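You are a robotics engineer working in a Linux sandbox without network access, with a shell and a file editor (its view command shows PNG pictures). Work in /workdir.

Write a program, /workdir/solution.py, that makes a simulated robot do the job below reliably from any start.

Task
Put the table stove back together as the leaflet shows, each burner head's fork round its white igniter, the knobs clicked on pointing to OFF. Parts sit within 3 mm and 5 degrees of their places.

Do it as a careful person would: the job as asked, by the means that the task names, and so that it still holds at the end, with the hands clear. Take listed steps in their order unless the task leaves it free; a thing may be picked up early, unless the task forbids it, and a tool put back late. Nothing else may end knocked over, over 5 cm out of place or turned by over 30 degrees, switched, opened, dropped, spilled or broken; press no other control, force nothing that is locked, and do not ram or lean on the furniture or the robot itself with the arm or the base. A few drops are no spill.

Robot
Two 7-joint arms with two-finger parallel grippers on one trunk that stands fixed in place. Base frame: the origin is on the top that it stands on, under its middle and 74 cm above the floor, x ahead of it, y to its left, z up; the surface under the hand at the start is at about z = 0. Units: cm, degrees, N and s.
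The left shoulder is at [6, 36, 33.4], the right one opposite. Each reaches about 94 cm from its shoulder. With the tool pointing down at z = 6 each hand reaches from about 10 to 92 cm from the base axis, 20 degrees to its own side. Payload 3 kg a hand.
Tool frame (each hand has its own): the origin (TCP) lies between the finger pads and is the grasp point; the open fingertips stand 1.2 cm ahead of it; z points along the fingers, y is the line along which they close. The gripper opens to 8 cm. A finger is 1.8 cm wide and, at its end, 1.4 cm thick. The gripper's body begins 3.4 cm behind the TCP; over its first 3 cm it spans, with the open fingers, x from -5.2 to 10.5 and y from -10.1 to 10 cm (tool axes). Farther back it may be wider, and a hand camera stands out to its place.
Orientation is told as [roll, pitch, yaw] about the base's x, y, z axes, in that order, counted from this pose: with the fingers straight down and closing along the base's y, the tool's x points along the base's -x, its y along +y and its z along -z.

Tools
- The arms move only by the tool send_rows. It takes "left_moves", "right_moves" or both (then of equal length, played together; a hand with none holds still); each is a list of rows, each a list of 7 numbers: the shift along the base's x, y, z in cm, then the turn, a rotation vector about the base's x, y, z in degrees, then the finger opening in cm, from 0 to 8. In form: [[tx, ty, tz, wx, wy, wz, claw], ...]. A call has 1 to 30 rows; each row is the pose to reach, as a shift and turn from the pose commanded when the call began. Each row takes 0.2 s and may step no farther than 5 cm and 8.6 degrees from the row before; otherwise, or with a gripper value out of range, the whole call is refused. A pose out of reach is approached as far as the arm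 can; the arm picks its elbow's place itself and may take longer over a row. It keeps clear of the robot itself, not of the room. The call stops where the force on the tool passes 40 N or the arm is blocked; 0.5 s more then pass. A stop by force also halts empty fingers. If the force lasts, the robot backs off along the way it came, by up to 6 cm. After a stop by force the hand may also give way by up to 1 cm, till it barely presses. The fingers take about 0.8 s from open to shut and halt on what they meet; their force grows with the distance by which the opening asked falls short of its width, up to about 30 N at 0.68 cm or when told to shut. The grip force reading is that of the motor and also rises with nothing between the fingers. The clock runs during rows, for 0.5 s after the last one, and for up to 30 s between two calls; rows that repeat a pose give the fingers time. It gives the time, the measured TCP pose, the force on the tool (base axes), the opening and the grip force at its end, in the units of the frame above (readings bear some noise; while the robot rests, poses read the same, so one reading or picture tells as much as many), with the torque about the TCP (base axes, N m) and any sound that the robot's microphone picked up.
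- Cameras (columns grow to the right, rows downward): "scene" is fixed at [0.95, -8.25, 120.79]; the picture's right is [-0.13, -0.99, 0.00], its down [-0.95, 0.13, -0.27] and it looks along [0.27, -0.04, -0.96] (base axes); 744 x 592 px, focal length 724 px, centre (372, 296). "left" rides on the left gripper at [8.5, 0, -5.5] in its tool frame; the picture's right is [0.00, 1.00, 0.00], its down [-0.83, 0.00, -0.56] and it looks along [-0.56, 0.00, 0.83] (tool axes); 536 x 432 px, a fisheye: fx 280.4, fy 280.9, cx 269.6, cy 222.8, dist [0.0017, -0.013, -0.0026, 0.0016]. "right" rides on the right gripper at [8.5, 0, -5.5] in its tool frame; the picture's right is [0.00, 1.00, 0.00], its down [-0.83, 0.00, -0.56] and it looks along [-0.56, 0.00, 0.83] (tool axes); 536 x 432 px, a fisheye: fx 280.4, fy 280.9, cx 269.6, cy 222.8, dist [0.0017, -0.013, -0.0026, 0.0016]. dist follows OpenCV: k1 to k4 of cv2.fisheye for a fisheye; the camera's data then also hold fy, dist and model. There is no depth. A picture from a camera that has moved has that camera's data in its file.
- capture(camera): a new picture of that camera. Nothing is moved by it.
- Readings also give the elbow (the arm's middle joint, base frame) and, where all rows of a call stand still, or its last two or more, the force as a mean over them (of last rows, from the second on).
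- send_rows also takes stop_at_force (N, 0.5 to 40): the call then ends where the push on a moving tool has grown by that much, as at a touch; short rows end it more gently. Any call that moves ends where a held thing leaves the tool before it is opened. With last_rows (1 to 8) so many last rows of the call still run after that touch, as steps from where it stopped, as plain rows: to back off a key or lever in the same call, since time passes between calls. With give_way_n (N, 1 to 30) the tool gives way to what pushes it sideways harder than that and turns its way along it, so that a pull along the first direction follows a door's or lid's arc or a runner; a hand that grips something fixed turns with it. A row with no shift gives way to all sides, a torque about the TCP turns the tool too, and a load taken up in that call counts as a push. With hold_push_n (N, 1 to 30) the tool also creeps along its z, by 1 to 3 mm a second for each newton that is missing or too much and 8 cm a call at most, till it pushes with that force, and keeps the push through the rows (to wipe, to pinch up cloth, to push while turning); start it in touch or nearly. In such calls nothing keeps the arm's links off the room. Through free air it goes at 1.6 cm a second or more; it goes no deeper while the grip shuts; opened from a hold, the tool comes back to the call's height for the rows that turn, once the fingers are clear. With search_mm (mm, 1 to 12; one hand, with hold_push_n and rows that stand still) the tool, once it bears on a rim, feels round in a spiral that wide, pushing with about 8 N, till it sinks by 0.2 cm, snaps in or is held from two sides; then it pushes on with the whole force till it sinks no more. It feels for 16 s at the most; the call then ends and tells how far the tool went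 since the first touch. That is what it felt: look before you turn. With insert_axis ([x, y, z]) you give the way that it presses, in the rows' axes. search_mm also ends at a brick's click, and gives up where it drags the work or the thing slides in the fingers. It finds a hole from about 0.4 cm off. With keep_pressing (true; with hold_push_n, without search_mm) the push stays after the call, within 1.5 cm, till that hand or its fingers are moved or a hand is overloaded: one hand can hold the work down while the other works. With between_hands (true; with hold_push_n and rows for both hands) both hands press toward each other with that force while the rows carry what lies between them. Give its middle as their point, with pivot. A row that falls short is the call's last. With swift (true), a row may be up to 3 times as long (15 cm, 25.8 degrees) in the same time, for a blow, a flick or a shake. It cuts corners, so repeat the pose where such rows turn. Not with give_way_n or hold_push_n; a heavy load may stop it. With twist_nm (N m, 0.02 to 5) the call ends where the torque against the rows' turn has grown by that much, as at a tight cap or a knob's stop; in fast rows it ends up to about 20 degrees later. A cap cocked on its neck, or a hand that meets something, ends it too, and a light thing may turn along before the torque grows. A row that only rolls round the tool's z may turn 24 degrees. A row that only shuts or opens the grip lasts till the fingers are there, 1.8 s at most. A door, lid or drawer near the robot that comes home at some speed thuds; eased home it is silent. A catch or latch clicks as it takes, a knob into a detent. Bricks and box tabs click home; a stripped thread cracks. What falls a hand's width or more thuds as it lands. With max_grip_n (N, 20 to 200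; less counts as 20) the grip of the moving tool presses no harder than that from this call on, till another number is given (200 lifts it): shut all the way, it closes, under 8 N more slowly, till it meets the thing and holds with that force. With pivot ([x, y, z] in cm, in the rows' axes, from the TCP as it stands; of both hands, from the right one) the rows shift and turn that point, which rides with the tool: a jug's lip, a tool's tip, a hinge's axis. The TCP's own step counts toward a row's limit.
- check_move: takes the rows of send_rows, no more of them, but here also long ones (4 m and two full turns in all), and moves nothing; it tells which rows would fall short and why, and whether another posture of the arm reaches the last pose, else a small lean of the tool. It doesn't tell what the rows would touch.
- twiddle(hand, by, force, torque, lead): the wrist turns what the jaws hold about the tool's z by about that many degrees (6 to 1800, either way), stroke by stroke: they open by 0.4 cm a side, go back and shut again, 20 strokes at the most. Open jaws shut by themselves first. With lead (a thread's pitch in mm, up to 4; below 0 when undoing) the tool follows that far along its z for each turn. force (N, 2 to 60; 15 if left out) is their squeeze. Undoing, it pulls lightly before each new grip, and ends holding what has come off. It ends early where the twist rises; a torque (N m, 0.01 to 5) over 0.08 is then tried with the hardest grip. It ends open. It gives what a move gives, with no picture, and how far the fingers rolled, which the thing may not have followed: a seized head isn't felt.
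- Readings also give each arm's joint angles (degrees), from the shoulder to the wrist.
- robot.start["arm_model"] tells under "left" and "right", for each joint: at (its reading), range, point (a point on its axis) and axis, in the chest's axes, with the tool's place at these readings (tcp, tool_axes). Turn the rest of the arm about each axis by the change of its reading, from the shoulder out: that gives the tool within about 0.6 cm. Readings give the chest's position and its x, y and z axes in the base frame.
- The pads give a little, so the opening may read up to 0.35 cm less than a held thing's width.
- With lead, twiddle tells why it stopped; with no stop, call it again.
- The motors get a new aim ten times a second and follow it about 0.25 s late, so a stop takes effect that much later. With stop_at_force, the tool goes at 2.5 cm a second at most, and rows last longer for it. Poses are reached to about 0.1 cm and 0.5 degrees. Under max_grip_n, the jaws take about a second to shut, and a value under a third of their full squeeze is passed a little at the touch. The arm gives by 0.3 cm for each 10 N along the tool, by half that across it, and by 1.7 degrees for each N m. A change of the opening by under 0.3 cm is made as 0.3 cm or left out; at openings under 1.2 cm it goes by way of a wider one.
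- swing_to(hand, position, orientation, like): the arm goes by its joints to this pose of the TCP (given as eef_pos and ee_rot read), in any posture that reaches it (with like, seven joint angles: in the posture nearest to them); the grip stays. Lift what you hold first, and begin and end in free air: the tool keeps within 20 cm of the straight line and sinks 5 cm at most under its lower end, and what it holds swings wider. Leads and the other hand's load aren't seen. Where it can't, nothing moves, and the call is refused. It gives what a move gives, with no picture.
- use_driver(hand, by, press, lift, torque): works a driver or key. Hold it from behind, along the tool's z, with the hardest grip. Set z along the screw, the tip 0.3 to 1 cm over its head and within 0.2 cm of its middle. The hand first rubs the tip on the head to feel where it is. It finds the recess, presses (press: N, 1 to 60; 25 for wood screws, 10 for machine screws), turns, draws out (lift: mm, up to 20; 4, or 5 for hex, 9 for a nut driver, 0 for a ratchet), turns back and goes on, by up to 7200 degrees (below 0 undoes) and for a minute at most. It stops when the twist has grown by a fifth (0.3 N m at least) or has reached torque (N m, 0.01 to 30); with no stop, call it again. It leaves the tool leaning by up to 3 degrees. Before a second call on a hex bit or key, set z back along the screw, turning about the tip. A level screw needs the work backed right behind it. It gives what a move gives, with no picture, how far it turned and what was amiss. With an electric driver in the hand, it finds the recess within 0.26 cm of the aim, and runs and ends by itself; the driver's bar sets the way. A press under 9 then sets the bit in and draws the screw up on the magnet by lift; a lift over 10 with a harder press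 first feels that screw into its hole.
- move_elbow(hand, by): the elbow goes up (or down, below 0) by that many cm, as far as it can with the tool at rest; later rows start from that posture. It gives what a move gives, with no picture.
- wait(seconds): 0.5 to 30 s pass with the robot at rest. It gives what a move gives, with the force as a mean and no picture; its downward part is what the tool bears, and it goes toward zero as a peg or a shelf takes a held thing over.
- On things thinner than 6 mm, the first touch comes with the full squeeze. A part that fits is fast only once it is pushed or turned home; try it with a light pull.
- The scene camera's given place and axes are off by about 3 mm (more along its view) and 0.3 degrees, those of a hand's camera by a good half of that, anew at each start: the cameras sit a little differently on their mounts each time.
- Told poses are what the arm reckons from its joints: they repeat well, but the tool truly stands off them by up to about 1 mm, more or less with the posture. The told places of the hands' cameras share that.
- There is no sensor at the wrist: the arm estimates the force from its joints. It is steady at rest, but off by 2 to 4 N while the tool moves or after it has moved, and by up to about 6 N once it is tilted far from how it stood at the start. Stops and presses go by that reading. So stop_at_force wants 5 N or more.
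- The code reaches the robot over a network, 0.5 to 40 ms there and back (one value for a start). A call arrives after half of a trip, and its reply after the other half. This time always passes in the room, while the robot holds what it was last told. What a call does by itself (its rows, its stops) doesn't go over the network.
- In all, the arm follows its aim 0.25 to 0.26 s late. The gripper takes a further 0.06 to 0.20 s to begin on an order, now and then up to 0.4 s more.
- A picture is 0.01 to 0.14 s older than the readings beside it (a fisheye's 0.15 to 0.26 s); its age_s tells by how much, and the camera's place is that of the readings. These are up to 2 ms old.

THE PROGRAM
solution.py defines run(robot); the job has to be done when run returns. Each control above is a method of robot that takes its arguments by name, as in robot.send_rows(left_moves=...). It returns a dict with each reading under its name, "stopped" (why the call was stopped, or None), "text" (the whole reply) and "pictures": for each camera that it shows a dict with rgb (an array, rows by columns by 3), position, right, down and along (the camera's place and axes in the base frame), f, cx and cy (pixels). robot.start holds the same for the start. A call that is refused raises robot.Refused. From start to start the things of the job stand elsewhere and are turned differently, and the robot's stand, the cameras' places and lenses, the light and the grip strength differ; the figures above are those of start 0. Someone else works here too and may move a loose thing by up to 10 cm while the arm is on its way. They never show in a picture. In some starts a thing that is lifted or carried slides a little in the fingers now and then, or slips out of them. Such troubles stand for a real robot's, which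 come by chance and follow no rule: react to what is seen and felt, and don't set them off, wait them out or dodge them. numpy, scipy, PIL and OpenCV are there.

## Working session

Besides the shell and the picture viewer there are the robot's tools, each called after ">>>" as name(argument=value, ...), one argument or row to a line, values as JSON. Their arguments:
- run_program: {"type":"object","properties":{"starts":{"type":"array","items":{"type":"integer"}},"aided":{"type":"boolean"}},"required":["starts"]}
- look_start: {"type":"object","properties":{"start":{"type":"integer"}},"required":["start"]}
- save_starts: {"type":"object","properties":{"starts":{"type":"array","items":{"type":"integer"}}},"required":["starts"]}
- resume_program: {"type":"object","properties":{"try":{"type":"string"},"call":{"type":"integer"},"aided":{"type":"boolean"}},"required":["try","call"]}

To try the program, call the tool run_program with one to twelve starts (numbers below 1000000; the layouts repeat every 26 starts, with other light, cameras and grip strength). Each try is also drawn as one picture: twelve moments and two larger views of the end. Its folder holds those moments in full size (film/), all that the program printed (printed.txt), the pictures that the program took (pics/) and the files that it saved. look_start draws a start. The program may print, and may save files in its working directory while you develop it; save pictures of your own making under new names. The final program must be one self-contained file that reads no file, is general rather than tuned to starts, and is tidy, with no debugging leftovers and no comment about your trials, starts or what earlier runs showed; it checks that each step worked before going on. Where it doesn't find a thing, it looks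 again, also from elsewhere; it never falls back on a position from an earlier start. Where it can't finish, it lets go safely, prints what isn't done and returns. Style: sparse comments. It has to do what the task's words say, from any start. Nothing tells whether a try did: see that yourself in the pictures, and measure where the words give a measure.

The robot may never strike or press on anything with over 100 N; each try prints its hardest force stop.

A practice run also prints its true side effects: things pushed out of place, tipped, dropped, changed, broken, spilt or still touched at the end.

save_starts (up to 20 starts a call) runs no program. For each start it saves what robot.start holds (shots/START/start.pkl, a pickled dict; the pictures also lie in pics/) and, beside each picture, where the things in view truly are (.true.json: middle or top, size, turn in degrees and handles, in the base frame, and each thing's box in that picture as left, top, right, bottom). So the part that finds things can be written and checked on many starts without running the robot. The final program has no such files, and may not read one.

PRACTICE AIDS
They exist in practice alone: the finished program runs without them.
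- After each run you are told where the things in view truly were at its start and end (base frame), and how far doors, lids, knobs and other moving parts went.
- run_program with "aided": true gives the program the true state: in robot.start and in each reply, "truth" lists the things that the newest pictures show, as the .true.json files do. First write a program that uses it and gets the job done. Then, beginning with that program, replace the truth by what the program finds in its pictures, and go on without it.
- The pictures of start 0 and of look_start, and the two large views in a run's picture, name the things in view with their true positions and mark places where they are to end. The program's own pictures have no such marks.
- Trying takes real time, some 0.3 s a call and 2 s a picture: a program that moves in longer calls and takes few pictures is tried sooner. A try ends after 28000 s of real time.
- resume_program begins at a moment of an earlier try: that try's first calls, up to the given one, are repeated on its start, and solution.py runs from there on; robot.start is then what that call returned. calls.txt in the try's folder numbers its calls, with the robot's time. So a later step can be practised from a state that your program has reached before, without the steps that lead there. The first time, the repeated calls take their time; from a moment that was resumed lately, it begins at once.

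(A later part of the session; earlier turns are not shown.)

```bash
cd /workdir/dev && ls -la && cat build.sh && cat p1_base.py p1v_vision.py
```

```text
total 132
drwxr-xr-x 2 agent agent  4096 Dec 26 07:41 .
drwxr-xr-x 7 agent agent  4096 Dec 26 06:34 ..
-rw-r--r-- 1 agent agent  5399 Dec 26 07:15 aid.py
-rwxr-xr-x 1 agent agent   179 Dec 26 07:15 build.sh
-rw-r--r-- 1 agent agent  2919 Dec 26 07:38 bundle.pkl
-rw-r--r-- 1 agent agent  3649 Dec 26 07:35 bundle.py
-rw-r--r-- 1 agent agent  2700 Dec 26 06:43 cam.py
-rw-r--r-- 1 agent agent  2180 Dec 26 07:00 fake.py
-rw-r--r-- 1 agent agent  2472 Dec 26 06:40 kin0.py
-rw-r--r-- 1 agent agent   125 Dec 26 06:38 layouts.py
-rw-r--r-- 1 agent agent  2065 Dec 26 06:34 lib0.py
-rw-r--r-- 1 agent agent   279 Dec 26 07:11 logs.py
-rw-r--r-- 1 agent agent   636 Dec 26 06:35 mont.py
-rw-r--r-- 1 agent agent  2070 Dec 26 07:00 p1_base.py
-rw-r--r-- 1 agent agent 12569 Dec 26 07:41 p1v_vision.py
-rw-r--r-- 1 agent agent  4602 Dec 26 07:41 p2_parts.py
-rw-r--r-- 1 agent agent  2028 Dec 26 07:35 p2_shapes.py
-rw-r--r-- 1 agent agent  3276 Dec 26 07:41 p2f_find.py
-rw-r--r-- 1 agent agent 13081 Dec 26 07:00 p3_arm.py
-rw-r--r-- 1 agent agent  2473 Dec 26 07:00 p4_hand.py
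-rw-r--r-- 1 agent agent  7716 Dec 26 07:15 p5_job.py
-rw-r--r-- 1 agent agent   482 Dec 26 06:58 surv.py
-rw-r--r-- 1 agent agent   237 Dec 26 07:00 tfake.py
-rw-r--r-- 1 agent agent  1924 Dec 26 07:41 vis.py
#!/bin/bash
cd /workdir/dev
cat p1_base.py p2_parts.py p3_arm.py p4_hand.py p5_job.py "$@" > ../solution.py
python3 -c "import ast;ast.parse(open('/workdir/solution.py').read())"
"""Put the table stove together in the leaflet's order. Units: cm, degrees, N."""
from itertools import product

import cv2
import numpy as np
from scipy.optimize import least_squares
from scipy.spatial.transform import Rotation

DOWN = np.diag([-1.0, 1.0, -1.0, 1.0])
UP = np.array([0.0, 0.0, 1.0])
TIP = 1.2


class Trouble(Exception):
    """A step did not work out."""


# ---------------------------------------------------------------- geometry

def about(axis, angle):
    c, s = np.cos(np.radians(angle)), np.sin(np.radians(angle))
    i, j = (axis + 1) % 3, (axis + 2) % 3
    m = np.zeros(np.shape(c) + (3, 3))
    m[..., axis, axis], m[..., i, i], m[..., j, j], m[..., j, i], m[..., i, j] = 1, c, c, s, -s
    return m


def frame(place=(0, 0, 0), turn=None):
    t = np.eye(4)
    t[:3, 3] = place
    if turn is not None:
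        t[:3, :3] = turn
    return t


def flat(x, y, z=0.0, yaw=0.0):
    return frame((x, y, z), about(2, yaw))


def hand_pose(x, y, z, yaw=0.0, lean=0.0):
    return frame((x, y, z), about(2, yaw) @ about(1, -lean)) @ DOWN


def raised(t, height):
    return flat(0, 0, height) @ t


def apply(t, points):
    return np.asarray(points, float) @ t[:3, :3].T + t[:3, 3]


def inverse(t):
    return frame(-t[:3, 3] @ t[:3, :3], t[:3, :3].T)


def nudge(v):
    return frame(v[:3], Rotation.from_rotvec(v[3:6], degrees=True).as_matrix())


def turn_vector(m):
    return Rotation.from_matrix(m[:3, :3]).as_rotvec(degrees=True)


def yaw_of(t):
    return np.degrees(np.arctan2(t[1, 0], t[0, 0]))


def tilt_of(t):
    return np.degrees(np.arccos(min(1.0, t[2, 2])))


def wrap(angle, period=360):
    return (angle + period / 2) % period - period / 2


def norm(v):
    return np.linalg.norm(v, axis=-1)


def unit(v):
    return v / (norm(v)[..., None] + 1e-12)


def dot(a, b):
    return (a * b).sum(-1)


def apart(a, b):
    return norm(a[:2, 3] - b[:2, 3])


def circle(radius, z, count):
    a = np.arange(count) * 2 * np.pi / count
    return np.stack([radius * np.cos(a), radius * np.sin(a), np.full(count, float(z))], 1)


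# ---------------------------------------------------------------- shapes and their edges in pictures

class Ring:
    """An upright tube. Without wall thickness it is just a bore."""

    def __init__(self, inner, outer, bottom, top, bevel=0.0, x=0.0, y=0.0):
        self.inner, self.outer, self.bottom, self.top, self.bevel = inner, outer, bottom, top, bevel
        self.middle = np.array([x, y, 0.0])

    def edges(self, eye):
        """Rows of point, the two faces' normals, bevel."""
        rows = []
        for radius, out in ((self.inner, -1), (self.outer, 1)):
            if radius <= (self.inner if out > 0 else 0):
                continue
            radial = circle(1, 0, 12 + 8 * int(radius * 2.1))
            for z, up in ((self.top, 1), (self.bottom, -1)):
                rows.append(np.column_stack([self.middle + radius * radial + z * UP, out * radial, 0 * radial + up * UP,
                                             np.full(len(radial), self.bevel * (out > 0 and up > 0))]))
        away = (eye - self.middle) * (1, 1, 0)
        if self.inner < self.outer < norm(away):
            for side in (1, -1):
                turn = side * np.degrees(np.arccos(self.outer / norm(away)))
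                at, front, back = (about(2, turn + side * a) @ unit(away) for a in (0, -45, 45))
                for z in np.linspace(self.bottom, self.top - self.bevel, 3 + int((self.top - self.bottom) * 4.1))[1:-1]:
                    rows.append([*(self.middle + self.outer * at + z * UP), *front, *back, 0])
        return np.vstack(rows)

    def hides(self, points, rays, margin):
        if self.inner >= self.outer:
            return np.zeros(len(points), bool)
        p, d = (points - self.middle)[:, :2], rays[:, :2]
        ends = (np.array([[self.bottom - margin], [self.top + margin]]) - points[:, 2]) / (rays[:, 2] + 1e-9)
        a, b = np.maximum(ends.min(0), 0), np.minimum(ends.max(0), 1)
        near, first, last = (norm(p + t[:, None] * d) for t in (np.clip(-dot(p, d) / (dot(d, d) + 1e-9), a, b), a, b))
        return (a < b) & (near < self.outer + margin) & (np.maximum(first, last) > self.inner - margin)


class Box:
    def __init__(self, xs, ys, zs, bevel=0.0, yaw=0.0):
        self.bounds, self.bevel, self.turn = np.sort([xs, ys, zs]).T, bevel, about(2, yaw)

    def edges(self, eye):
        rows = []
        for i, a, b in product(range(3), (0, 1), (0, 1)):
            j, k = (i + 1) % 3, (i + 2) % 3
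            low, high = self.bounds[:, i] + (self.bevel, -self.bevel)
            along = np.linspace(low, high, 2 + min(int((high - low) * 3.3), 50))[1:-1]
            row = np.zeros((len(along), 10))
            row[:, i], row[:, j], row[:, k] = along, self.bounds[a, j], self.bounds[b, k]
            row[:, 3 + j], row[:, 6 + k] = 2 * a - 1, 2 * b - 1
            row[:, 9] = self.bevel * (row[:, 5] + row[:, 8] >= 0)
            rows.append(row)
        rows = np.vstack(rows)
        return np.column_stack([(rows[:, :9].reshape(-1, 3, 3) @ self.turn.T).reshape(-1, 9), rows[:, 9]])

    def hides(self, points, rays, margin):
        ends = (self.bounds + [[-margin], [margin]] - (points @ self.turn)[:, None]) / (rays @ self.turn + 1e-9)[:, None]
        return np.maximum(ends.min(1).max(1), 0) < np.minimum(ends.max(1).min(1), 1)


def outline(shape, eye):
    """Points of a shape's edges as they show from the eye, their directions and how much they count."""
    rows = np.vstack([solid.edges(eye) for solid in shape])
    corner, one, two, bevel = rows[:, :3], rows[:, 3:6], rows[:, 6:9], rows[:, 9:]
    along, ray = np.cross(one, two), unit(eye - corner)
    facing = (dot(one, ray) > 0.02).astype(int) + (dot(two, ray) > 0.02)
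    grazing = unit(np.cross(along, ray))
    normal = np.where(facing[:, None] == 1, grazing * np.sign(dot(grazing, one + two))[:, None], unit(one + two))
    points = corner + bevel * (normal - one - two)
    weight = np.choose(facing, (0.0, 1.0, 0.4)) * (abs(dot(along, ray)) < 0.97)
    lifted = corner + 0.02 * normal
    for solid in shape:
        weight[solid.hides(lifted, eye - lifted, -0.015)] = 0
    return points, along, weight


def gripper_shape(gap):
    half = gap / 2
    return [Box((-2.6, 2.6), (-10.3, 10.3), (-12, -3.3))] + [
        Box((-0.92, 0.92), (side * (half + a), side * (half + b)), zs)
        for side in (1, -1) for a, b, zs in ((-0.05, 1.45, (-0.9, 1.22)), (0.9, 2.6, (-1.7, 0.2)), (1.5, 3.4, (-3.4, -1.3)))]


def edge_tensor(image):
    gx, gy = (cv2.Sobel(image, -1, *d, scale=1 / 8) for d in ((1, 0), (0, 1)))
    return np.dstack([dot(gx, gx), dot(gx, gy), dot(gy, gy)])


def edge_field(tensor, blur, faint):
    """The edge at each pixel as a vector: twice its normal's angle, and its certainty."""
    xx, xy, yy = np.moveaxis(cv2.GaussianBlur(tensor, (0, 0), blur), -1, 0)
    return np.dstack([xx - yy, 2 * xy]) / (xx + yy + faint ** 2)[..., None]


def doubled(normal):
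    return np.stack([normal[..., 0] ** 2 - normal[..., 1] ** 2, 2 * normal[..., 0] * normal[..., 1]], -1)


class View:
    """A picture from a hand's camera."""

    def __init__(self, picture, hand):
        axes = Rotation.from_matrix(np.column_stack([picture[k] for k in ("right", "down", "along")])).as_matrix()
        self.told = frame(picture["position"], axes)
        self.hand, self.tool = hand, hand.pose
        self.centre, self.focal = np.array([picture["cx"], picture["cy"]]), np.array([picture["f"], picture["fy"]])
        self.bend = np.append(picture["dist"][::-1], 1)
        self.screens = [(gripper_shape(hand.gap), self.tool)]
        self.image = cv2.GaussianBlur(np.asarray(picture["rgb"], np.float32) / 255, (0, 0), 0.7)
        self.tensor = edge_tensor(self.image)
        self.grain = np.sqrt(np.median(self.tensor[60:280, 100:-100, ::2].sum(-1)))
        self.faint = 1.5 * self.grain + 0.002
        self.fields = {}

    @property
    def camera(self):
        return self.told @ self.hand.mount

    def pixels(self, seen):
        """Where points, given in the camera's frame, lie in the picture."""
        r = norm(seen[..., :2]) + 1e-9
        angle = np.arctan2(r, seen[..., 2])
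        return self.centre + self.focal * seen[..., :2] * (angle * np.polyval(self.bend, angle ** 2) / r)[..., None]

    def project(self, points):
        return self.pixels(apply(inverse(self.camera), points))

    def inside(self, pixels):
        size = np.array(self.image.shape[1::-1])
        return ((pixels > 4) & (pixels < size - 5)).all(-1) & (norm(pixels - self.centre) < 0.52 * size[0])

    def scale(self, point):
        """Pixels to the centimetre at a point."""
        return self.focal[0] / norm(point - self.camera[:3, 3])

    def sees(self, points, screens=()):
        seen = self.inside(self.project(points))
        for shape, pose in self.screens + list(screens):
            local, eye = apply(inverse(pose), points), apply(inverse(pose), self.camera[:3, 3])
            for solid in shape:
                seen &= ~solid.hides(local, eye - local, 0.08)
        return seen

    def field(self, blur):
        if blur not in self.fields:
            self.fields[blur] = edge_field(self.tensor, blur, self.faint)
        return self.fields[blur]


def sample(image, pixels):
    where = pixels.reshape(-1, pixels.shape[-2], 2).astype(np.float32)
    return cv2.remap(image, where, None, cv2.INTER_LINEAR).reshape(pixels.shape[:-1] + image.shape[2:])


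class Trace:
    """The edges of a shape that a view should show, with the shape near the given pose."""

    def __init__(self, view, shape, pose, screens=(), most=900):
        points, along, weight = outline(shape, apply(inverse(pose), view.camera[:3, 3]))
        whole = weight.sum()
        keep = np.flatnonzero((weight > 0) & view.sees(apply(pose, points), screens))
        self.share = weight[keep].sum() / (whole + 1e-9)
        keep = keep[np.linspace(0, len(keep) - 1, min(most, len(keep))).astype(int)]
        self.view, self.points, self.along, self.weight = view, points[keep], along[keep], weight[keep]

    def lines(self, relative):
        """Pixels and normals of the edges, for poses of the shape in the camera's frame."""
        turn, place = np.swapaxes(relative[..., :3, :3], -1, -2), relative[..., None, :3, 3]
        pixels = self.view.pixels(self.points @ turn + place)
        ahead = unit(self.view.pixels((self.points + 0.01 * self.along) @ turn + place) - pixels)
        return pixels, ahead[..., ::-1] * (1, -1)

    def scores(self, poses, blur=0.8):
        """How well the picture's edges agree with each pose, from 0 to 1."""
        if len(self.points) < 8:
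            return np.zeros(poses.shape[:-2])
        pixels, normal = self.lines(inverse(self.view.camera) @ poses)
        return dot(sample(self.view.field(blur), pixels), doubled(normal)) @ self.weight / self.weight.sum()

    def snap(self, relative, reach):
        """Tie each point to the likeliest edge within reach pixels."""
        pixels, self.normal = self.lines(relative)
        self.found, self.trust = pixels, np.zeros(len(pixels))
        if len(pixels):
            steps = np.arange(-reach - 1, reach + 1.1, 0.5)
            line = pixels[:, None] + steps[:, None] * self.normal[:, None]
            side = (self.normal[:, ::-1] * (1.2, -1.2))[:, None]
            colour = sum(sample(self.view.image, line + k * side) for k in (-1, 0, 1)) / 3
            slope = norm(colour[:, 2:] - colour[:, :-2])
            before, at, after, steps = slope[:, :-2], slope[:, 1:-1], slope[:, 2:], steps[2:-2]
            trust = ((at >= before) & (at > after)) * at ** 2 / (at ** 2 + self.view.faint ** 2)
            best = np.arange(len(at)), (trust * at ** 0.3 * np.exp(-(steps / reach) ** 2)).argmax(1)
            fine = 0.25 * (before - after)[best] / np.minimum((before - 2 * at + after)[best], -1e-9)
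            self.found = pixels + (steps[best[1]] + fine.clip(-0.25, 0.25))[:, None] * self.normal
            self.trust = trust[best] * self.weight

    def misses(self, relative):
        return dot(self.view.pixels(apply(relative, self.points)) - self.found, self.normal)


def adjust(traces, relatives, spread, start, reaches):
    """Fit the numbers v, from which relatives(v) makes each trace's pose in its camera's frame, to the edges."""
    spread, v = np.asarray(spread, float), np.array(start, float)
    free = np.flatnonzero(spread)

    def misses(v):
        return np.concatenate([trace.misses(relative) for trace, relative in zip(traces, relatives(v))])

    for reach in reaches:
        for trace, relative in zip(traces, relatives(v)):
            trace.snap(relative, reach)
        trust, miss = np.concatenate([trace.trust for trace in traces]), misses(v)
        slope = np.column_stack([(misses(v + 1e-3 * np.eye(len(v))[i]) - miss) / 1e-3 for i in free])
        step, prior = np.zeros(len(free)), spread[free] ** -2
        for _ in range(6):
            weighted = slope.T * trust / (1 + ((miss + slope @ step) / (0.3 * reach)) ** 2) * 0.3
            step = -np.linalg.solve(weighted @ slope + np.diag(prior), weighted @ miss + prior * v[free])
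        v[free] += step
    return v


def refine(views, shape, pose, spread, screens=(), start=None, reaches=(3, 2, 1.5, 1.5)):
    """Fit a shape's pose; spread tells how far it may be off along and about its own axes. Gives pose and score."""
    v = np.zeros(6) if start is None else start
    traces = [Trace(view, shape, pose @ nudge(v), screens) for view in views]
    v = adjust(traces, lambda v: [inverse(view.camera) @ pose @ nudge(v) for view in views], spread, v, reaches)
    pose = pose @ nudge(v)
    counts = [trace.weight.sum() + 1e-9 for trace in traces]
    return pose, np.average([trace.scores(pose) for trace in traces], weights=counts)


def grid(*axes):
    """All combinations of steps; each axis is (how far either way, step)."""
    steps = [np.arange(-int(far / step), int(far / step) + 1) * step for far, step in axes]
    return np.stack(np.meshgrid(*steps, indexing="ij"), -1).reshape(-1, len(axes))


def nudges(v):
    poses = np.tile(np.eye(4), (len(v), 1, 1))
    poses[:, :3, 3], poses[:, :3, :3] = v[:, :3], Rotation.from_rotvec(v[:, 3:], degrees=True).as_matrix()
    return poses


def search(view, shape, pose, far, screens=()):
    """The shift of a shape, within far, at which its edges show best."""
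    trace = Trace(view, shape, pose, screens, 150)
    v = np.pad(grid(*[(far, 1.2 / view.scale(pose[:3, 3]))] * 2), ((0, 0), (0, 4)))
    return v[(trace.scores(pose @ nudges(v)) - 0.05 * (norm(v) / far) ** 2).argmax()]
```

```bash
cd /workdir/dev && cat p2_parts.py p2f_find.py
```

```text
# ---------------------------------------------------------------- the stove and its parts
# A part's frame has its origin under its middle and x towards its igniter hole, fork or pointer.
# The stove's frame has its origin on the table, x towards its back.

STOVE_X, STOVE_Y, TOP = 11.0, 19.0, 6.0
BURNERS = {"large": (2.7, 6.55, 9.7), "small": (2.0, 5.25, -10.3)}
JET_X, SPINDLE_X, SPINDLE_Y = 2.0, -8.0, 3.6
BODY = [Box((-STOVE_X, STOVE_X), (-STOVE_Y, STOVE_Y), (0.8, TOP), 0.4)]
JETS = [Ring(0, 0.7, TOP, TOP + 1.7, 0, JET_X, y) for head, pan, y in BURNERS.values()]
IGNITERS = [Ring(0, 0.26, TOP, TOP + 1.45, 0, JET_X + head + 0.8, y) for head, pan, y in BURNERS.values()]
SPINDLES = [Ring(0, 0.3, TOP, TOP + 1.33, 0.3, SPINDLE_X, y) for y in (SPINDLE_Y, -SPINDLE_Y)]
SHEET, SHEET_LEAN = [Box((0, 0.05), (-21, 21), (0.3, 29.7))], frame(turn=about(1, 27))
ALL_ROUND = range(0, 360, 15)


class Grip:
    """A way to take a part: the hand is turned by angle, its fingertips meet at site, width apart."""

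    def __init__(self, angle, site, width, drawback=0.0):
        self.angle, self.site, self.width, self.drawback = angle, site, width, drawback
        self.opening = min(8.0, max(2.4, width + 1.5))

    def tool(self, lean):
        x, y, z = self.site
        c, s = np.cos(np.radians(lean)), np.sin(np.radians(lean))
        return flat(0, 0, 0, self.angle) @ hand_pose(x - 0.8 * s, y, z + 0.9 * abs(s) + TIP * c, 0, lean)


class Part:
    """body is what is round about a part, key what shows how it is turned; it is alike again after period degrees."""

    def __init__(self, name, kind, seat, grips, body, key=(), period=0):
        self.name, self.kind, self.seat, self.grips = name, kind, seat, grips
        self.body, self.key, self.shape, self.period = body, list(key), body + list(key), period
        corners = np.vstack([solid.edges(UP) for solid in self.shape])
        self.radius, self.height = norm(corners[:, :2]).max(), corners[:, 2].max()
        self.pose, self.fitted = None, False

    def balls(self):
        ring = np.vstack([circle(self.radius - 0.9, 0.8, int(self.radius * 3)), [(0, 0, 0.8)]])
        return np.column_stack([ring, np.full(len(ring), 1.1)])


def across(radius, z, drawback=0):
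    return [Grip(angle, (0, 0, z), 2 * radius, drawback) for angle in ALL_ROUND]


def burner_parts(size):
    head, pan, y = BURNERS[size]

    def part(title, kind, z, *more):
        return Part(f"{size} {title}", kind, flat(JET_X, y, TOP + z), *more)

    rim = [Grip(a, (0, s * (pan - 0.13), 0.36), 0.26) for a in ALL_ROUND for s in (1, -1)]
    dish = [Ring(pan - 0.26, pan, 0, 1.4), Ring(0.82, pan - 0.26, 0, 0.3)]
    forked = [Grip(a + b, (0, 0, 0.12), 2 * head, (180 - a) / 90) for a in (180, 0) for b in range(-30, 31, 15)]
    forked += [Grip(s * 90, (0, -s * 0.65, 0.12), 2 * head + 1.3, 3) for s in (1, -1)]
    fork = [Box((head - 0.2, head + 1.27), (s * 0.45, s * 0.8), (0, 0.88)) for s in (1, -1)]
    by_prong = [Grip(a, (s * (head + 1.7), 0, 3.4), 0.56, s + 1) for a in range(45, 360, 90) for s in (-1, 1)]
    prongs = [Box((inner, pan + 1.03), (-0.28, 0.28), zs, yaw=yaw) for yaw in range(45, 360, 90)
              for inner, zs in ((pan + 0.45, (0.78, 4.15)), (head + 0.35, (4.15, 5.2)))]
    return [
        part("drip pan", "pan", 0, rim, dish, [Ring(0.43, 0.43, 0, 0.3, x=head + 0.8)], 360),
        part("burner head", "head", 0.3, forked,
             [Ring(0.8, head - 0.02, 0, 1.28, 0.03), Ring(0.8, head - 0.86, 1.28, 1.8, 0.03)], fork, 360),
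        part("flame crown", "crown", 1.6, across(head + 0.1, 0.12), [Ring(head - 0.7, head + 0.07, 0, 1.2, 0.03)]),
        part("burner cap", "cap", 2.2, across(head + 0.2, 0.12),
             [Ring(0, head + 0.18, 0.61, 1.4, 0.34), Ring(0, head - 0.85, 0, 0.61)]),
        part("pan support", "support", 0, by_prong, [Ring(pan + 0.25, pan + 0.92, 0, 0.78)], prongs, 90)]


def stove_parts():
    """The parts in the leaflet's order."""
    parts = [part for pair in zip(burner_parts("large"), burner_parts("small")) for part in pair]
    parts.append(Part("coffee pot ring", "ring", raised(parts[-1].seat, 4.5), across(2.8, 0.12),
                      [Ring(1.77, 2.2, 0, 1.2), Ring(2.1, 2.78, 0.72, 1.14)]))
    by_fin = [Grip(a, (0, 0, 1.42), 1.0) for a in (0, 180)]
    fin = [Box((-1.72, 1.72), (-0.51, 0.51), (1.33, 2.8), 0.28), Box((0.1, 1.5), (-0.14, 0.14), (2.8, 2.82))]
    return parts + [Part("gas knob", "knob", flat(SPINDLE_X, y, TOP + 0.1), by_fin + across(1.8, 0.2, 5),
                         [Ring(0, 1.77, 0, 1.33, 0.06)], fin, 360) for y in (SPINDLE_Y, -SPINDLE_Y)]


# ---------------------------------------------------------------- finding things

def sweep(views, shape, pose, steps, blur, tail=np.eye(4), screens=()):
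    """The best of the poses that steps along x, y and about z lead to, and its score."""
    poses = pose @ nudges(np.insert(steps, [2, 2, 2], 0, axis=1))
    scores, weights = 0, 1e-9
    for view in views:
        trace = Trace(view, shape, pose @ tail, screens, 120)
        scores = scores + trace.share * np.concatenate(
            [trace.scores(poses[i:i + 4000] @ tail, blur) for i in range(0, len(poses), 4000)])
        weights += trace.share
    return poses[scores.argmax()], scores.max() / weights


def find_stove(views, near, far):
    pose, _ = sweep(views, BODY, near, grid((far[0], 1), (far[1], 1), (far[2], 4)), 3.5)
    pose, _ = sweep(views, BODY + JETS, pose, grid((1.6, 0.2), (1.6, 0.2), (4, 1)), 1.3)
    pose, _ = refine(views, BODY + JETS, pose, (1, 1, 0, 0, 0, 2))
    return pose, max(Trace(view, JETS, pose).scores(pose, 1.3) for view in views)


def find_leaflet(views, stove):
    """The leaflet's frame: the middle of its lower edge, x towards the back."""
    near = flat(*apply(stove, (STOVE_X + 6, 0, 0)))
    steps = grid((5.5, 0.5), (9, 0.5), (8, 2))
    pose, score = sweep(views, SHEET, near, steps, 2, SHEET_LEAN, [(BODY, stove)])
    return pose if score > 0.3 else None, score


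def find_wall(views, within):
    """Where the table ends at the right, beyond y = within."""
    line = [Box((12, 66), (-1, 0), (-1, 0))]
    ys = np.arange(within, within - 45, -0.25)
    poses = nudges(np.outer(ys, np.eye(6)[1]))
    scores = np.mean([Trace(view, line, poses[60]).scores(poses, 1.3) for view in views], 0)
    return ys[np.argmax(scores > 0.8 * scores.max())], scores.max()


def round_spots(view, parts, z, low, high):
    """Places between low and high where circles of the parts' sizes show, for parts that stand at height z."""
    step = 0.15
    xs, ys = np.arange(low[0] - 8, high[0] + 8, step), np.arange(low[1] - 8, high[1] + 8, step)
    points = np.stack(np.broadcast_arrays(xs, ys[:, None], z + 1.1), -1)
    pixels = view.project(points)
    faint = view.faint * step * view.scale(view.camera[:3, 3] * (1, 1, 0) + z * UP)
    field = edge_field(edge_tensor(sample(view.image, pixels)), 1, 1.5 * faint) * view.inside(pixels)[..., None]
    wanted = ((points[..., :2] > low) & (points[..., :2] < high)).all(-1)
    spots = []
    for part in parts:
        radius = max(ring.outer for ring in part.body) / step - 0.6
        offsets = np.stack(np.meshgrid(*[np.arange(-int(radius) - 3, int(radius) + 4)] * 2), -1)
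        band = np.exp(-(norm(offsets) - radius) ** 2)
        kernel = doubled(unit(offsets)) * (band / band.sum())[..., None]
        score = sum(cv2.filter2D(field[..., i], -1, kernel[..., i]) for i in (0, 1))
        peaks = (score > 0.22) & (score == cv2.dilate(score, np.ones((9, 9)))) & wanted
        spots += [(score[i, j], points[i, j, :2], part) for i, j in np.argwhere(peaks)]
    return spots


def yellowness(view, part, pose):
    ring = part.body[0]
    points = apply(pose, circle(ring.outer - 0.45, ring.top, 24))
    red, green, blue = np.median(sample(view.image, view.project(points)), 0)
    return (green - blue) / (green + 0.05)
```

```bash
cd /workdir/dev && cat p3_arm.py p4_hand.py
```

```text
# ---------------------------------------------------------------- arms and room

UPPER, FORE, CRANK, WRIST, HAND = 31.6, 38.4, 8.25, 8.8, 20.7
PARKED = np.array([0, -35, 0, 125, 0, 90, 0.0])
JOINT_WEIGHT = np.array([1.0, 1.3, 0.8, 1.0, 0.5, 0.6, 0.25])

# Balls (x, y, z, radius) that cover each link of the right arm; the left arm is its mirror image.
FOOT = [(0, 0, -31, 7.3), (0, 0, -26, 6.3), (0, 0, -21, 5.8), (-8, 3, -30, 6.5), (-8, -3, -30, 6.5)]
LINKS = [
    [(0, 0, -16, 5.8), (0, -1, -11, 5.8), (0, -4, -5, 5.8), (0, -7.4, 0, 5.6), (0, -2, 0, 5.6)],
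    [(0, 7.4, 0, 5.6), (0, 2, 0, 5.6), (0, 4, 6, 5.8), (0, 1, 12, 5.8), (0, 0, 18, 5.7)],
    [(-8.3, 0, -9, 5.7), (-5, 2, -5, 5.8), (0, 5.6, 0, 5.6), (0, 1, 0, 5.6)],
    [(0, -5.6, 0, 5.6), (-4, -2, 5, 5.8), (-8.3, 0, 10, 5.7)],
    [(0, 0, -23, 5.7), (0, 4, -18, 5), (0, 7.5, -13, 3.5), (0, 8.5, -7, 3.9), (0, 8.3, 0, 4.9), (0, 4, 0, 4.9)],
    [(0, -1, 0, 4.9), (-4.5, 0, 0, 4.8), (-8.8, 0, -4, 4.6), (-8.8, 0, 1, 4.6)],
    [(0, 0, -15, 4.6), (0, 0, -12, 4.4), (0, 7.3, -13, 2.8), (0, -7.3, -13, 2.8),
     (-3.9, 0, -5.2, 1.6), (-3.9, 0, -7.4, 1.6), (9, 0, -6.4, 2), (5.5, 0, -8, 1.3)]
    + [(0, y, z, r) for y in np.linspace(-8.2, 8.2, 7) for z, r in ((-5.7, 2.5), (-9.2, 2.9))],
]
MAST = np.array([(0, 0, 2.5, 5.4), (4.6, 0, 9.9, 2.9), (0, 0, 9.5, 3.6), (-5, 0, 10, 3.5), (-9, 0, 10, 3.5),
                 (-14, 0, 90, 12)] + [(3.6 - 0.27 * z, 0, z, 2.8) for z in range(14, 84, 5)])


def finger_balls(gap):
    return np.array([(x, side * (gap / 2 + y), z, r) for side in (1, -1)
                     for x, y, z, r in ((0.35, 0.7, 0.45, 0.8), (-0.35, 0.7, 0.45, 0.8), (0, 1.1, -0.9, 1.15),
                                        (0, 2, -2.4, 1.4))])


def ball_gaps(a, b):
    """Distances between the surfaces of balls a (..., n, 4) and b (..., m, 4)."""
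    p, q = a[..., :3], b[..., :3]
    square = dot(p, p)[..., :, None] + dot(q, q)[..., None, :] - 2 * p @ np.swapaxes(q, -1, -2)
    return np.sqrt(np.maximum(square, 0)) - a[..., :, None, 3] - b[..., None, :, 3]


def outside(*excess):
    """Signed distance from a body, given by how far a point lies beyond each pair of its faces."""
    e = np.stack(np.broadcast_arrays(*excess), -1)
    return norm(np.maximum(e, 0)) + np.minimum(e.max(-1), 0)


class Arm:
    """Kinematics. Postures q are in the right arm's sense of turning; q * sign are the readings."""

    def __init__(self, start, name):
        model = start["arm_model"][name]
        self.name = name
        self.shoulder = np.add(model["point"][0], start["chest position"])
        self.side = np.sign(self.shoulder[1])
        self.sign = np.where(np.arange(7) % 2, 1.0, np.sign(model["axis"][0][2]))
        limits = np.sort(np.array(model["range"]) * self.sign[:, None], 1)
        self.low, self.high = limits[:, 0] + 2, limits[:, 1] - 2
        self.links = [np.array(link, float) * (1, -self.side, 1, 1) for link in LINKS]
        self.foot = np.array(FOOT, float) + np.append(self.shoulder, 0)

    def chain(self, q):
        turns = [about(2, q[..., 0])]
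        for i in range(1, 7):
            turns.append(turns[-1] @ about(2 - i % 2, q[..., i]))
        elbow = self.shoulder + turns[2] @ (CRANK, 0, UPPER)
        wrist = elbow + turns[3] @ (-CRANK, 0, FORE)
        tool = wrist + turns[5] @ (-WRIST, 0, HAND)
        return [self.shoulder + 0 * elbow] * 2 + [elbow, elbow, wrist, wrist, tool], turns

    def tool(self, q):
        places, turns = self.chain(q)
        return frame(places[6], turns[6])

    def balls(self, q, extra):
        places, turns = self.chain(q)
        out = []
        for place, turn, link in zip(places, turns, self.links[:6] + [np.vstack([self.links[6], extra])]):
            p = place[..., None, :] + link[:, :3] @ np.swapaxes(turn, -1, -2)
            out.append(np.concatenate([p, np.broadcast_to(link[:, 3:], p.shape[:-1] + (1,))], -1))
        return np.concatenate(out, -2)

    def postures(self, pose, step=2.0):
        """All postures that reach a pose, the last joint being stepped through its range."""
        def angle(a, b, axis):
            return np.arctan2(dot(np.cross(a, b), axis), dot(a, b))

        last = np.arange(self.low[6] + 0.01, self.high[6], step)
        sixth = pose[:3, :3] @ about(2, -last)
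        z, axis6 = pose[:3, 2], sixth[:, :, 1]
        d = pose[:3, 3] - HAND * z + WRIST * sixth[:, :, 0] - self.shoulder
        l1, l2 = np.hypot(UPPER, CRANK), np.hypot(FORE, CRANK)
        found = []
        with np.errstate(invalid="ignore", divide="ignore"):
            bend = (np.arccos((dot(d, d) - l1 ** 2 - l2 ** 2) / (2 * l1 * l2))
                    + np.arctan2(CRANK, UPPER) + np.arctan2(CRANK, FORE))[:, None]
            rise = np.arctan2(CRANK + FORE * np.sin(bend) - CRANK * np.cos(bend),
                              UPPER + FORE * np.cos(bend) + CRANK * np.sin(bend))
            d = unit(d)
            across = axis6 - dot(axis6, d)[:, None] * d
            c = (dot(axis6, d) / norm(across))[:, None] / np.tan(bend - rise)
            for way in (1, -1):
                n = c * unit(across) + way * np.sqrt(1 - c * c) * np.cross(d, unit(across))
                upper = np.cos(rise) * d + np.sin(rise) * n
                fore = np.cos(bend - rise) * d - np.sin(bend - rise) * n
                axis4 = np.cross(n, d)
                for lean in (1, -1):
                    first = np.arctan2(lean * upper[:, 1], lean * upper[:, 0])
                    axis2 = np.stack([-np.sin(first), np.cos(first), 0 * first], 1)
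                    found.append(np.degrees(np.stack(
                        [first, lean * np.arccos(upper[:, 2]), angle(axis2, axis4, upper), bend[:, 0],
                         angle(axis4, axis6, fore), angle(fore, z, axis6), np.radians(last)], 1)))
            q = np.concatenate(found)
            return q[((q > self.low) & (q < self.high)).all(1)]

    def awkwardness(self, q):
        slack = np.minimum(q - self.low, self.high - q)
        return (((np.maximum(0, 1 - slack / (12, 12, 12, 5, 12, 12, 15))) ** 2).sum(-1) * 2
                + (q[..., 2] / 60) ** 2 + np.abs(q[..., 4]) / 90 + (np.maximum(0, 50 - q[..., 3]) / 12) ** 2)


class Space:
    """What one arm, with its fingers and its load, has to keep clear of."""
    SELF, WALL, THING = 2.0, 0.8, 0.3

    def __init__(self, arm, others, sides, stove, leaflet, posts, extra):
        self.arm, self.sides, self.stove, self.leaflet, self.extra = arm, sides, stove, leaflet, extra
        self.others = np.vstack([MAST, others])
        self.posts = np.array(list(posts) + [(0, 0, 1, 0)], float)
        self.ends = np.cumsum([len(link) for link in arm.links])

    def clearances(self, q):
        """Room to spare from the own shoulder, the rest of the robot, the walls, the stove and the parts."""
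        balls = self.arm.balls(q, self.extra)
        moving, hand = balls[..., self.ends[0]:, :], balls[..., self.ends[3] + 2:, :]
        body = balls[..., self.ends[3] + 2:self.ends[6], :]
        own = np.minimum(ball_gaps(hand, balls[..., :self.ends[1], :]).min((-1, -2)),
                         ball_gaps(hand, self.arm.foot).min((-1, -2)))
        robot = ball_gaps(moving, self.others).min((-1, -2))
        y, r = moving[..., 1], moving[..., 3]
        walls = (np.minimum(y - self.sides[0], self.sides[1] - y) - r).min(-1)
        x, y, z, r = np.moveaxis(hand, -1, 0)
        posts = outside(np.hypot(x[..., None] - self.posts[:, 0], y[..., None] - self.posts[:, 1]) - self.posts[:, 2],
                        z[..., None] - self.posts[:, 3])
        things = np.minimum((posts.min(-1) - r).min(-1), (body[..., 2] - body[..., 3]).min(-1))
        if self.stove is None:
            stove = (z - r - 18).min(-1)
        else:
            x, y, z = np.moveaxis(apply(inverse(self.stove), hand[..., :3]), -1, 0)
            box = outside(abs(x) - STOVE_X, abs(y) - STOVE_Y, z - TOP)
            x, y, z = np.moveaxis(apply(inverse(self.leaflet), hand[..., :3]), -1, 0)
            leaflet = np.minimum(outside((0.68 * z - x - 0.5) / 1.2, abs(y) - 21.5, z - 27), 19 - x)
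            stove = (np.minimum(box, leaflet) - r).min(-1)
        return np.stack([own - self.SELF, robot - self.SELF, walls - self.WALL, stove - self.THING,
                         things - self.THING], -1)

    def cost(self, q):
        room = self.clearances(q)
        tight = (np.maximum(0, 1 - room / (2.5, 2.5, 2.5, 1.2, 1.2)) ** 2).sum(-1)
        return np.where(room.min(-1) > 0, self.arm.awkwardness(q) + 2 * tight, np.inf)

    def reach(self, poses, near=None):
        """The best run of like postures through neighbouring poses, and its cost."""
        runs, total = None, 0.0
        for pose in poses[::-1]:
            q = self.arm.postures(pose)
            if not len(q):
                return None, np.inf
            if runs is None:
                awkward = self.arm.awkwardness(q)
                q = q[awkward < awkward.min() + 6]
                runs = q[::len(q) // 40 + 1, None]
            else:
                jump = norm((runs[:, :1] - q) * JOINT_WEIGHT)
                runs = np.concatenate([q[jump.argmin(1), None], runs], 1)
                total = total + np.where(jump.min(1) < 30, (jump.min(1) / 30) ** 2, np.inf)
            total = total + self.cost(runs[:, 0]) / len(poses)
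            runs, total = runs[np.isfinite(total)], total[np.isfinite(total)]
            if not len(runs):
                return None, np.inf
        if near is not None:
            total = total + norm((runs[:, 0] - near) * JOINT_WEIGHT) / 60
        return runs[total.argmin()], total.min()

    def passable(self, a, b, least, lean):
        q = np.linspace(a, b, int(np.abs(b - a).max() / 1.5) + 2)
        places, turns = self.arm.chain(q)
        height = places[6][:, 2]
        return ((self.clearances(q) > least).all() and -turns[6][:, 2, 2].max() > np.cos(np.radians(lean))
                and height.min() > min(height[0], height[-1]) - 3 and height.max() < max(height[0], height[-1]) + 4)

    def relax(self, path, cruise):
        """Pull a path taut, clear of everything, with the tool upright and near the cruising height."""
        def faults(q):
            places, turns = self.arm.chain(q)
            return np.concatenate([np.maximum(0, 2.5 - self.clearances(q)) * 12, turns[6][..., :2, 2] * 45,
                                   (places[6][..., 2:] - cruise[:, None]) * 0.8], -1)

        def energy(p):
            return (faults(p[1:-1]) ** 2).sum() + ((np.diff(p, axis=0) * JOINT_WEIGHT) ** 2).sum()

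        n = len(path) - 2
        spring = np.kron(2 * np.eye(n) - np.eye(n, k=1) - np.eye(n, k=-1), np.diag(JOINT_WEIGHT ** 2))
        damping, best = 0.3, energy(path)
        for _ in range(30):
            f = faults(path[1:-1] + np.vstack([np.zeros(7), 0.2 * np.eye(7)])[:, None])
            slope = np.moveaxis(f[1:] - f[0], 0, 1) / 0.2
            pull = (slope @ f[0][..., None])[..., 0] - np.diff(path, 2, axis=0) * JOINT_WEIGHT ** 2
            stiff = spring.copy()
            for i in range(n):
                stiff[7 * i:7 * i + 7, 7 * i:7 * i + 7] += slope[i] @ slope[i].T
            trial = path.copy()
            trial[1:-1] -= np.linalg.solve(stiff + damping * np.eye(7 * n), pull.ravel()).reshape(n, 7)
            trial[1:-1] = np.clip(trial[1:-1], self.arm.low, self.arm.high)
            now = energy(trial)
            if 0 <= best - now < 0.002 * best:
                break
            path, best, damping = (trial, now, damping / 2) if now < best else (path, best, damping * 5 + 0.1)
        return path

    def route(self, a, b, lean):
        """Postures to swing through from a to b, or None."""
        ends = self.clearances(np.array([a, b])).min(0)
        tools = [self.arm.tool(a), self.arm.tool(b)]
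        lean += max(tilt_of(t @ DOWN) for t in tools)
        roomy, least = np.minimum(ends - 0.3, 1.2), np.minimum(ends - 0.3, 0)
        if self.passable(a, b, roomy, lean):
            return [b]
        chance = np.random.default_rng(0)
        n = int(np.clip(np.abs((b - a) * JOINT_WEIGHT).max() / 5, 8, 22))
        for attempt in range(10):
            via = (a + b) / 2 + chance.normal(size=7) * min(attempt, 4) * (8, 8, 8, 8, 15, 10, 20)
            via = np.clip(via, self.arm.low, self.arm.high)
            path = np.vstack([np.linspace(a, via, n // 2 + 1), np.linspace(via, b, n // 2 + 1)[1:]])
            cruise = np.linspace(tools[0][2, 3], tools[1][2, 3], len(path))[1:-1] + min(attempt, 4) * 1.5
            path = self.relax(path, cruise)
            allowed = lean + 3 * attempt
            if all(self.passable(p, q, least, allowed) for p, q in zip(path, path[1:])):
                stops, i = [], 0
                while i < len(path) - 1:
                    i = next((j for j in range(len(path) - 1, i + 1, -1) if self.passable(
                        path[i], path[j], np.minimum(self.clearances(path[i:j + 1]).min(0) - 0.3, 1.2).clip(least),
                        allowed)), i + 1)
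                    stops.append(path[i])
                return stops
        return None


class Hand:
    """One arm with its gripper and camera."""

    def __init__(self, job, name):
        self.job, self.robot, self.name = job, job.robot, name
        self.arm = Arm(job.robot.start, name)
        self.claw, self.load, self.grip, self.hold = min(8.0, self.gap), None, None, None
        self.mount, self.aligned = np.eye(4), False

    def reading(self, what):
        return np.array(self.job.reply[self.name + "_" + what], float)

    @property
    def pose(self):
        turn = Rotation.from_euler("xyz", self.reading("ee_rot"), degrees=True)
        return frame(self.reading("eef_pos"), turn.as_matrix()) @ DOWN

    @property
    def q(self):
        return self.reading("joint angles") * self.arm.sign

    @property
    def gap(self):
        return float(self.reading("finger_gap"))

    @property
    def parked(self):
        return np.abs(self.q - PARKED).max() < 6

    def call(self, control, **arguments):
        try:
            self.job.reply = getattr(self.robot, control)(**arguments)
        except self.robot.Refused as reason:
            raise Trouble(f"the {self.name} arm refused a move: {reason}")
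        return self.job.reply["stopped"]

    def swing(self, q):
        tool = self.arm.tool(q)
        turn = Rotation.from_matrix((tool @ DOWN)[:3, :3]).as_euler("xyz", degrees=True)
        stopped = self.call("swing_to", hand=self.name, position=tool[:3, 3].tolist(), orientation=turn.tolist(),
                            like=(q * self.arm.sign).tolist())
        if stopped:
            raise Trouble(f"the {self.name} arm was stopped: {stopped}")

    def rows(self, target, step, rest=0):
        now = self.pose
        change = np.concatenate([target[:3, 3] - now[:3, 3], turn_vector(target @ inverse(now))])
        n = int(min(30 - rest, max(norm(change[:3]) / step, norm(change[3:]) / 4) + 1))
        return {self.name + "_moves": [(change * min(1, (i + 1) / n)).tolist() + [self.claw] for i in range(n + rest)]}

    def move(self, target, step=1.0, rest=0, **options):
        """Go straight to a pose; tells why the move was stopped, if it was."""
        return self.call("send_rows", **self.rows(target, step, rest), **options)

    def fingers(self, opening):
        self.claw = float(opening)
        self.call("send_rows", **{self.name + "_moves": [[0.0] * 6 + [self.claw]] * 3})

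    def look(self):
        self.call("wait", seconds=0.5)
        return View(self.robot.capture(camera=self.name), self)
```

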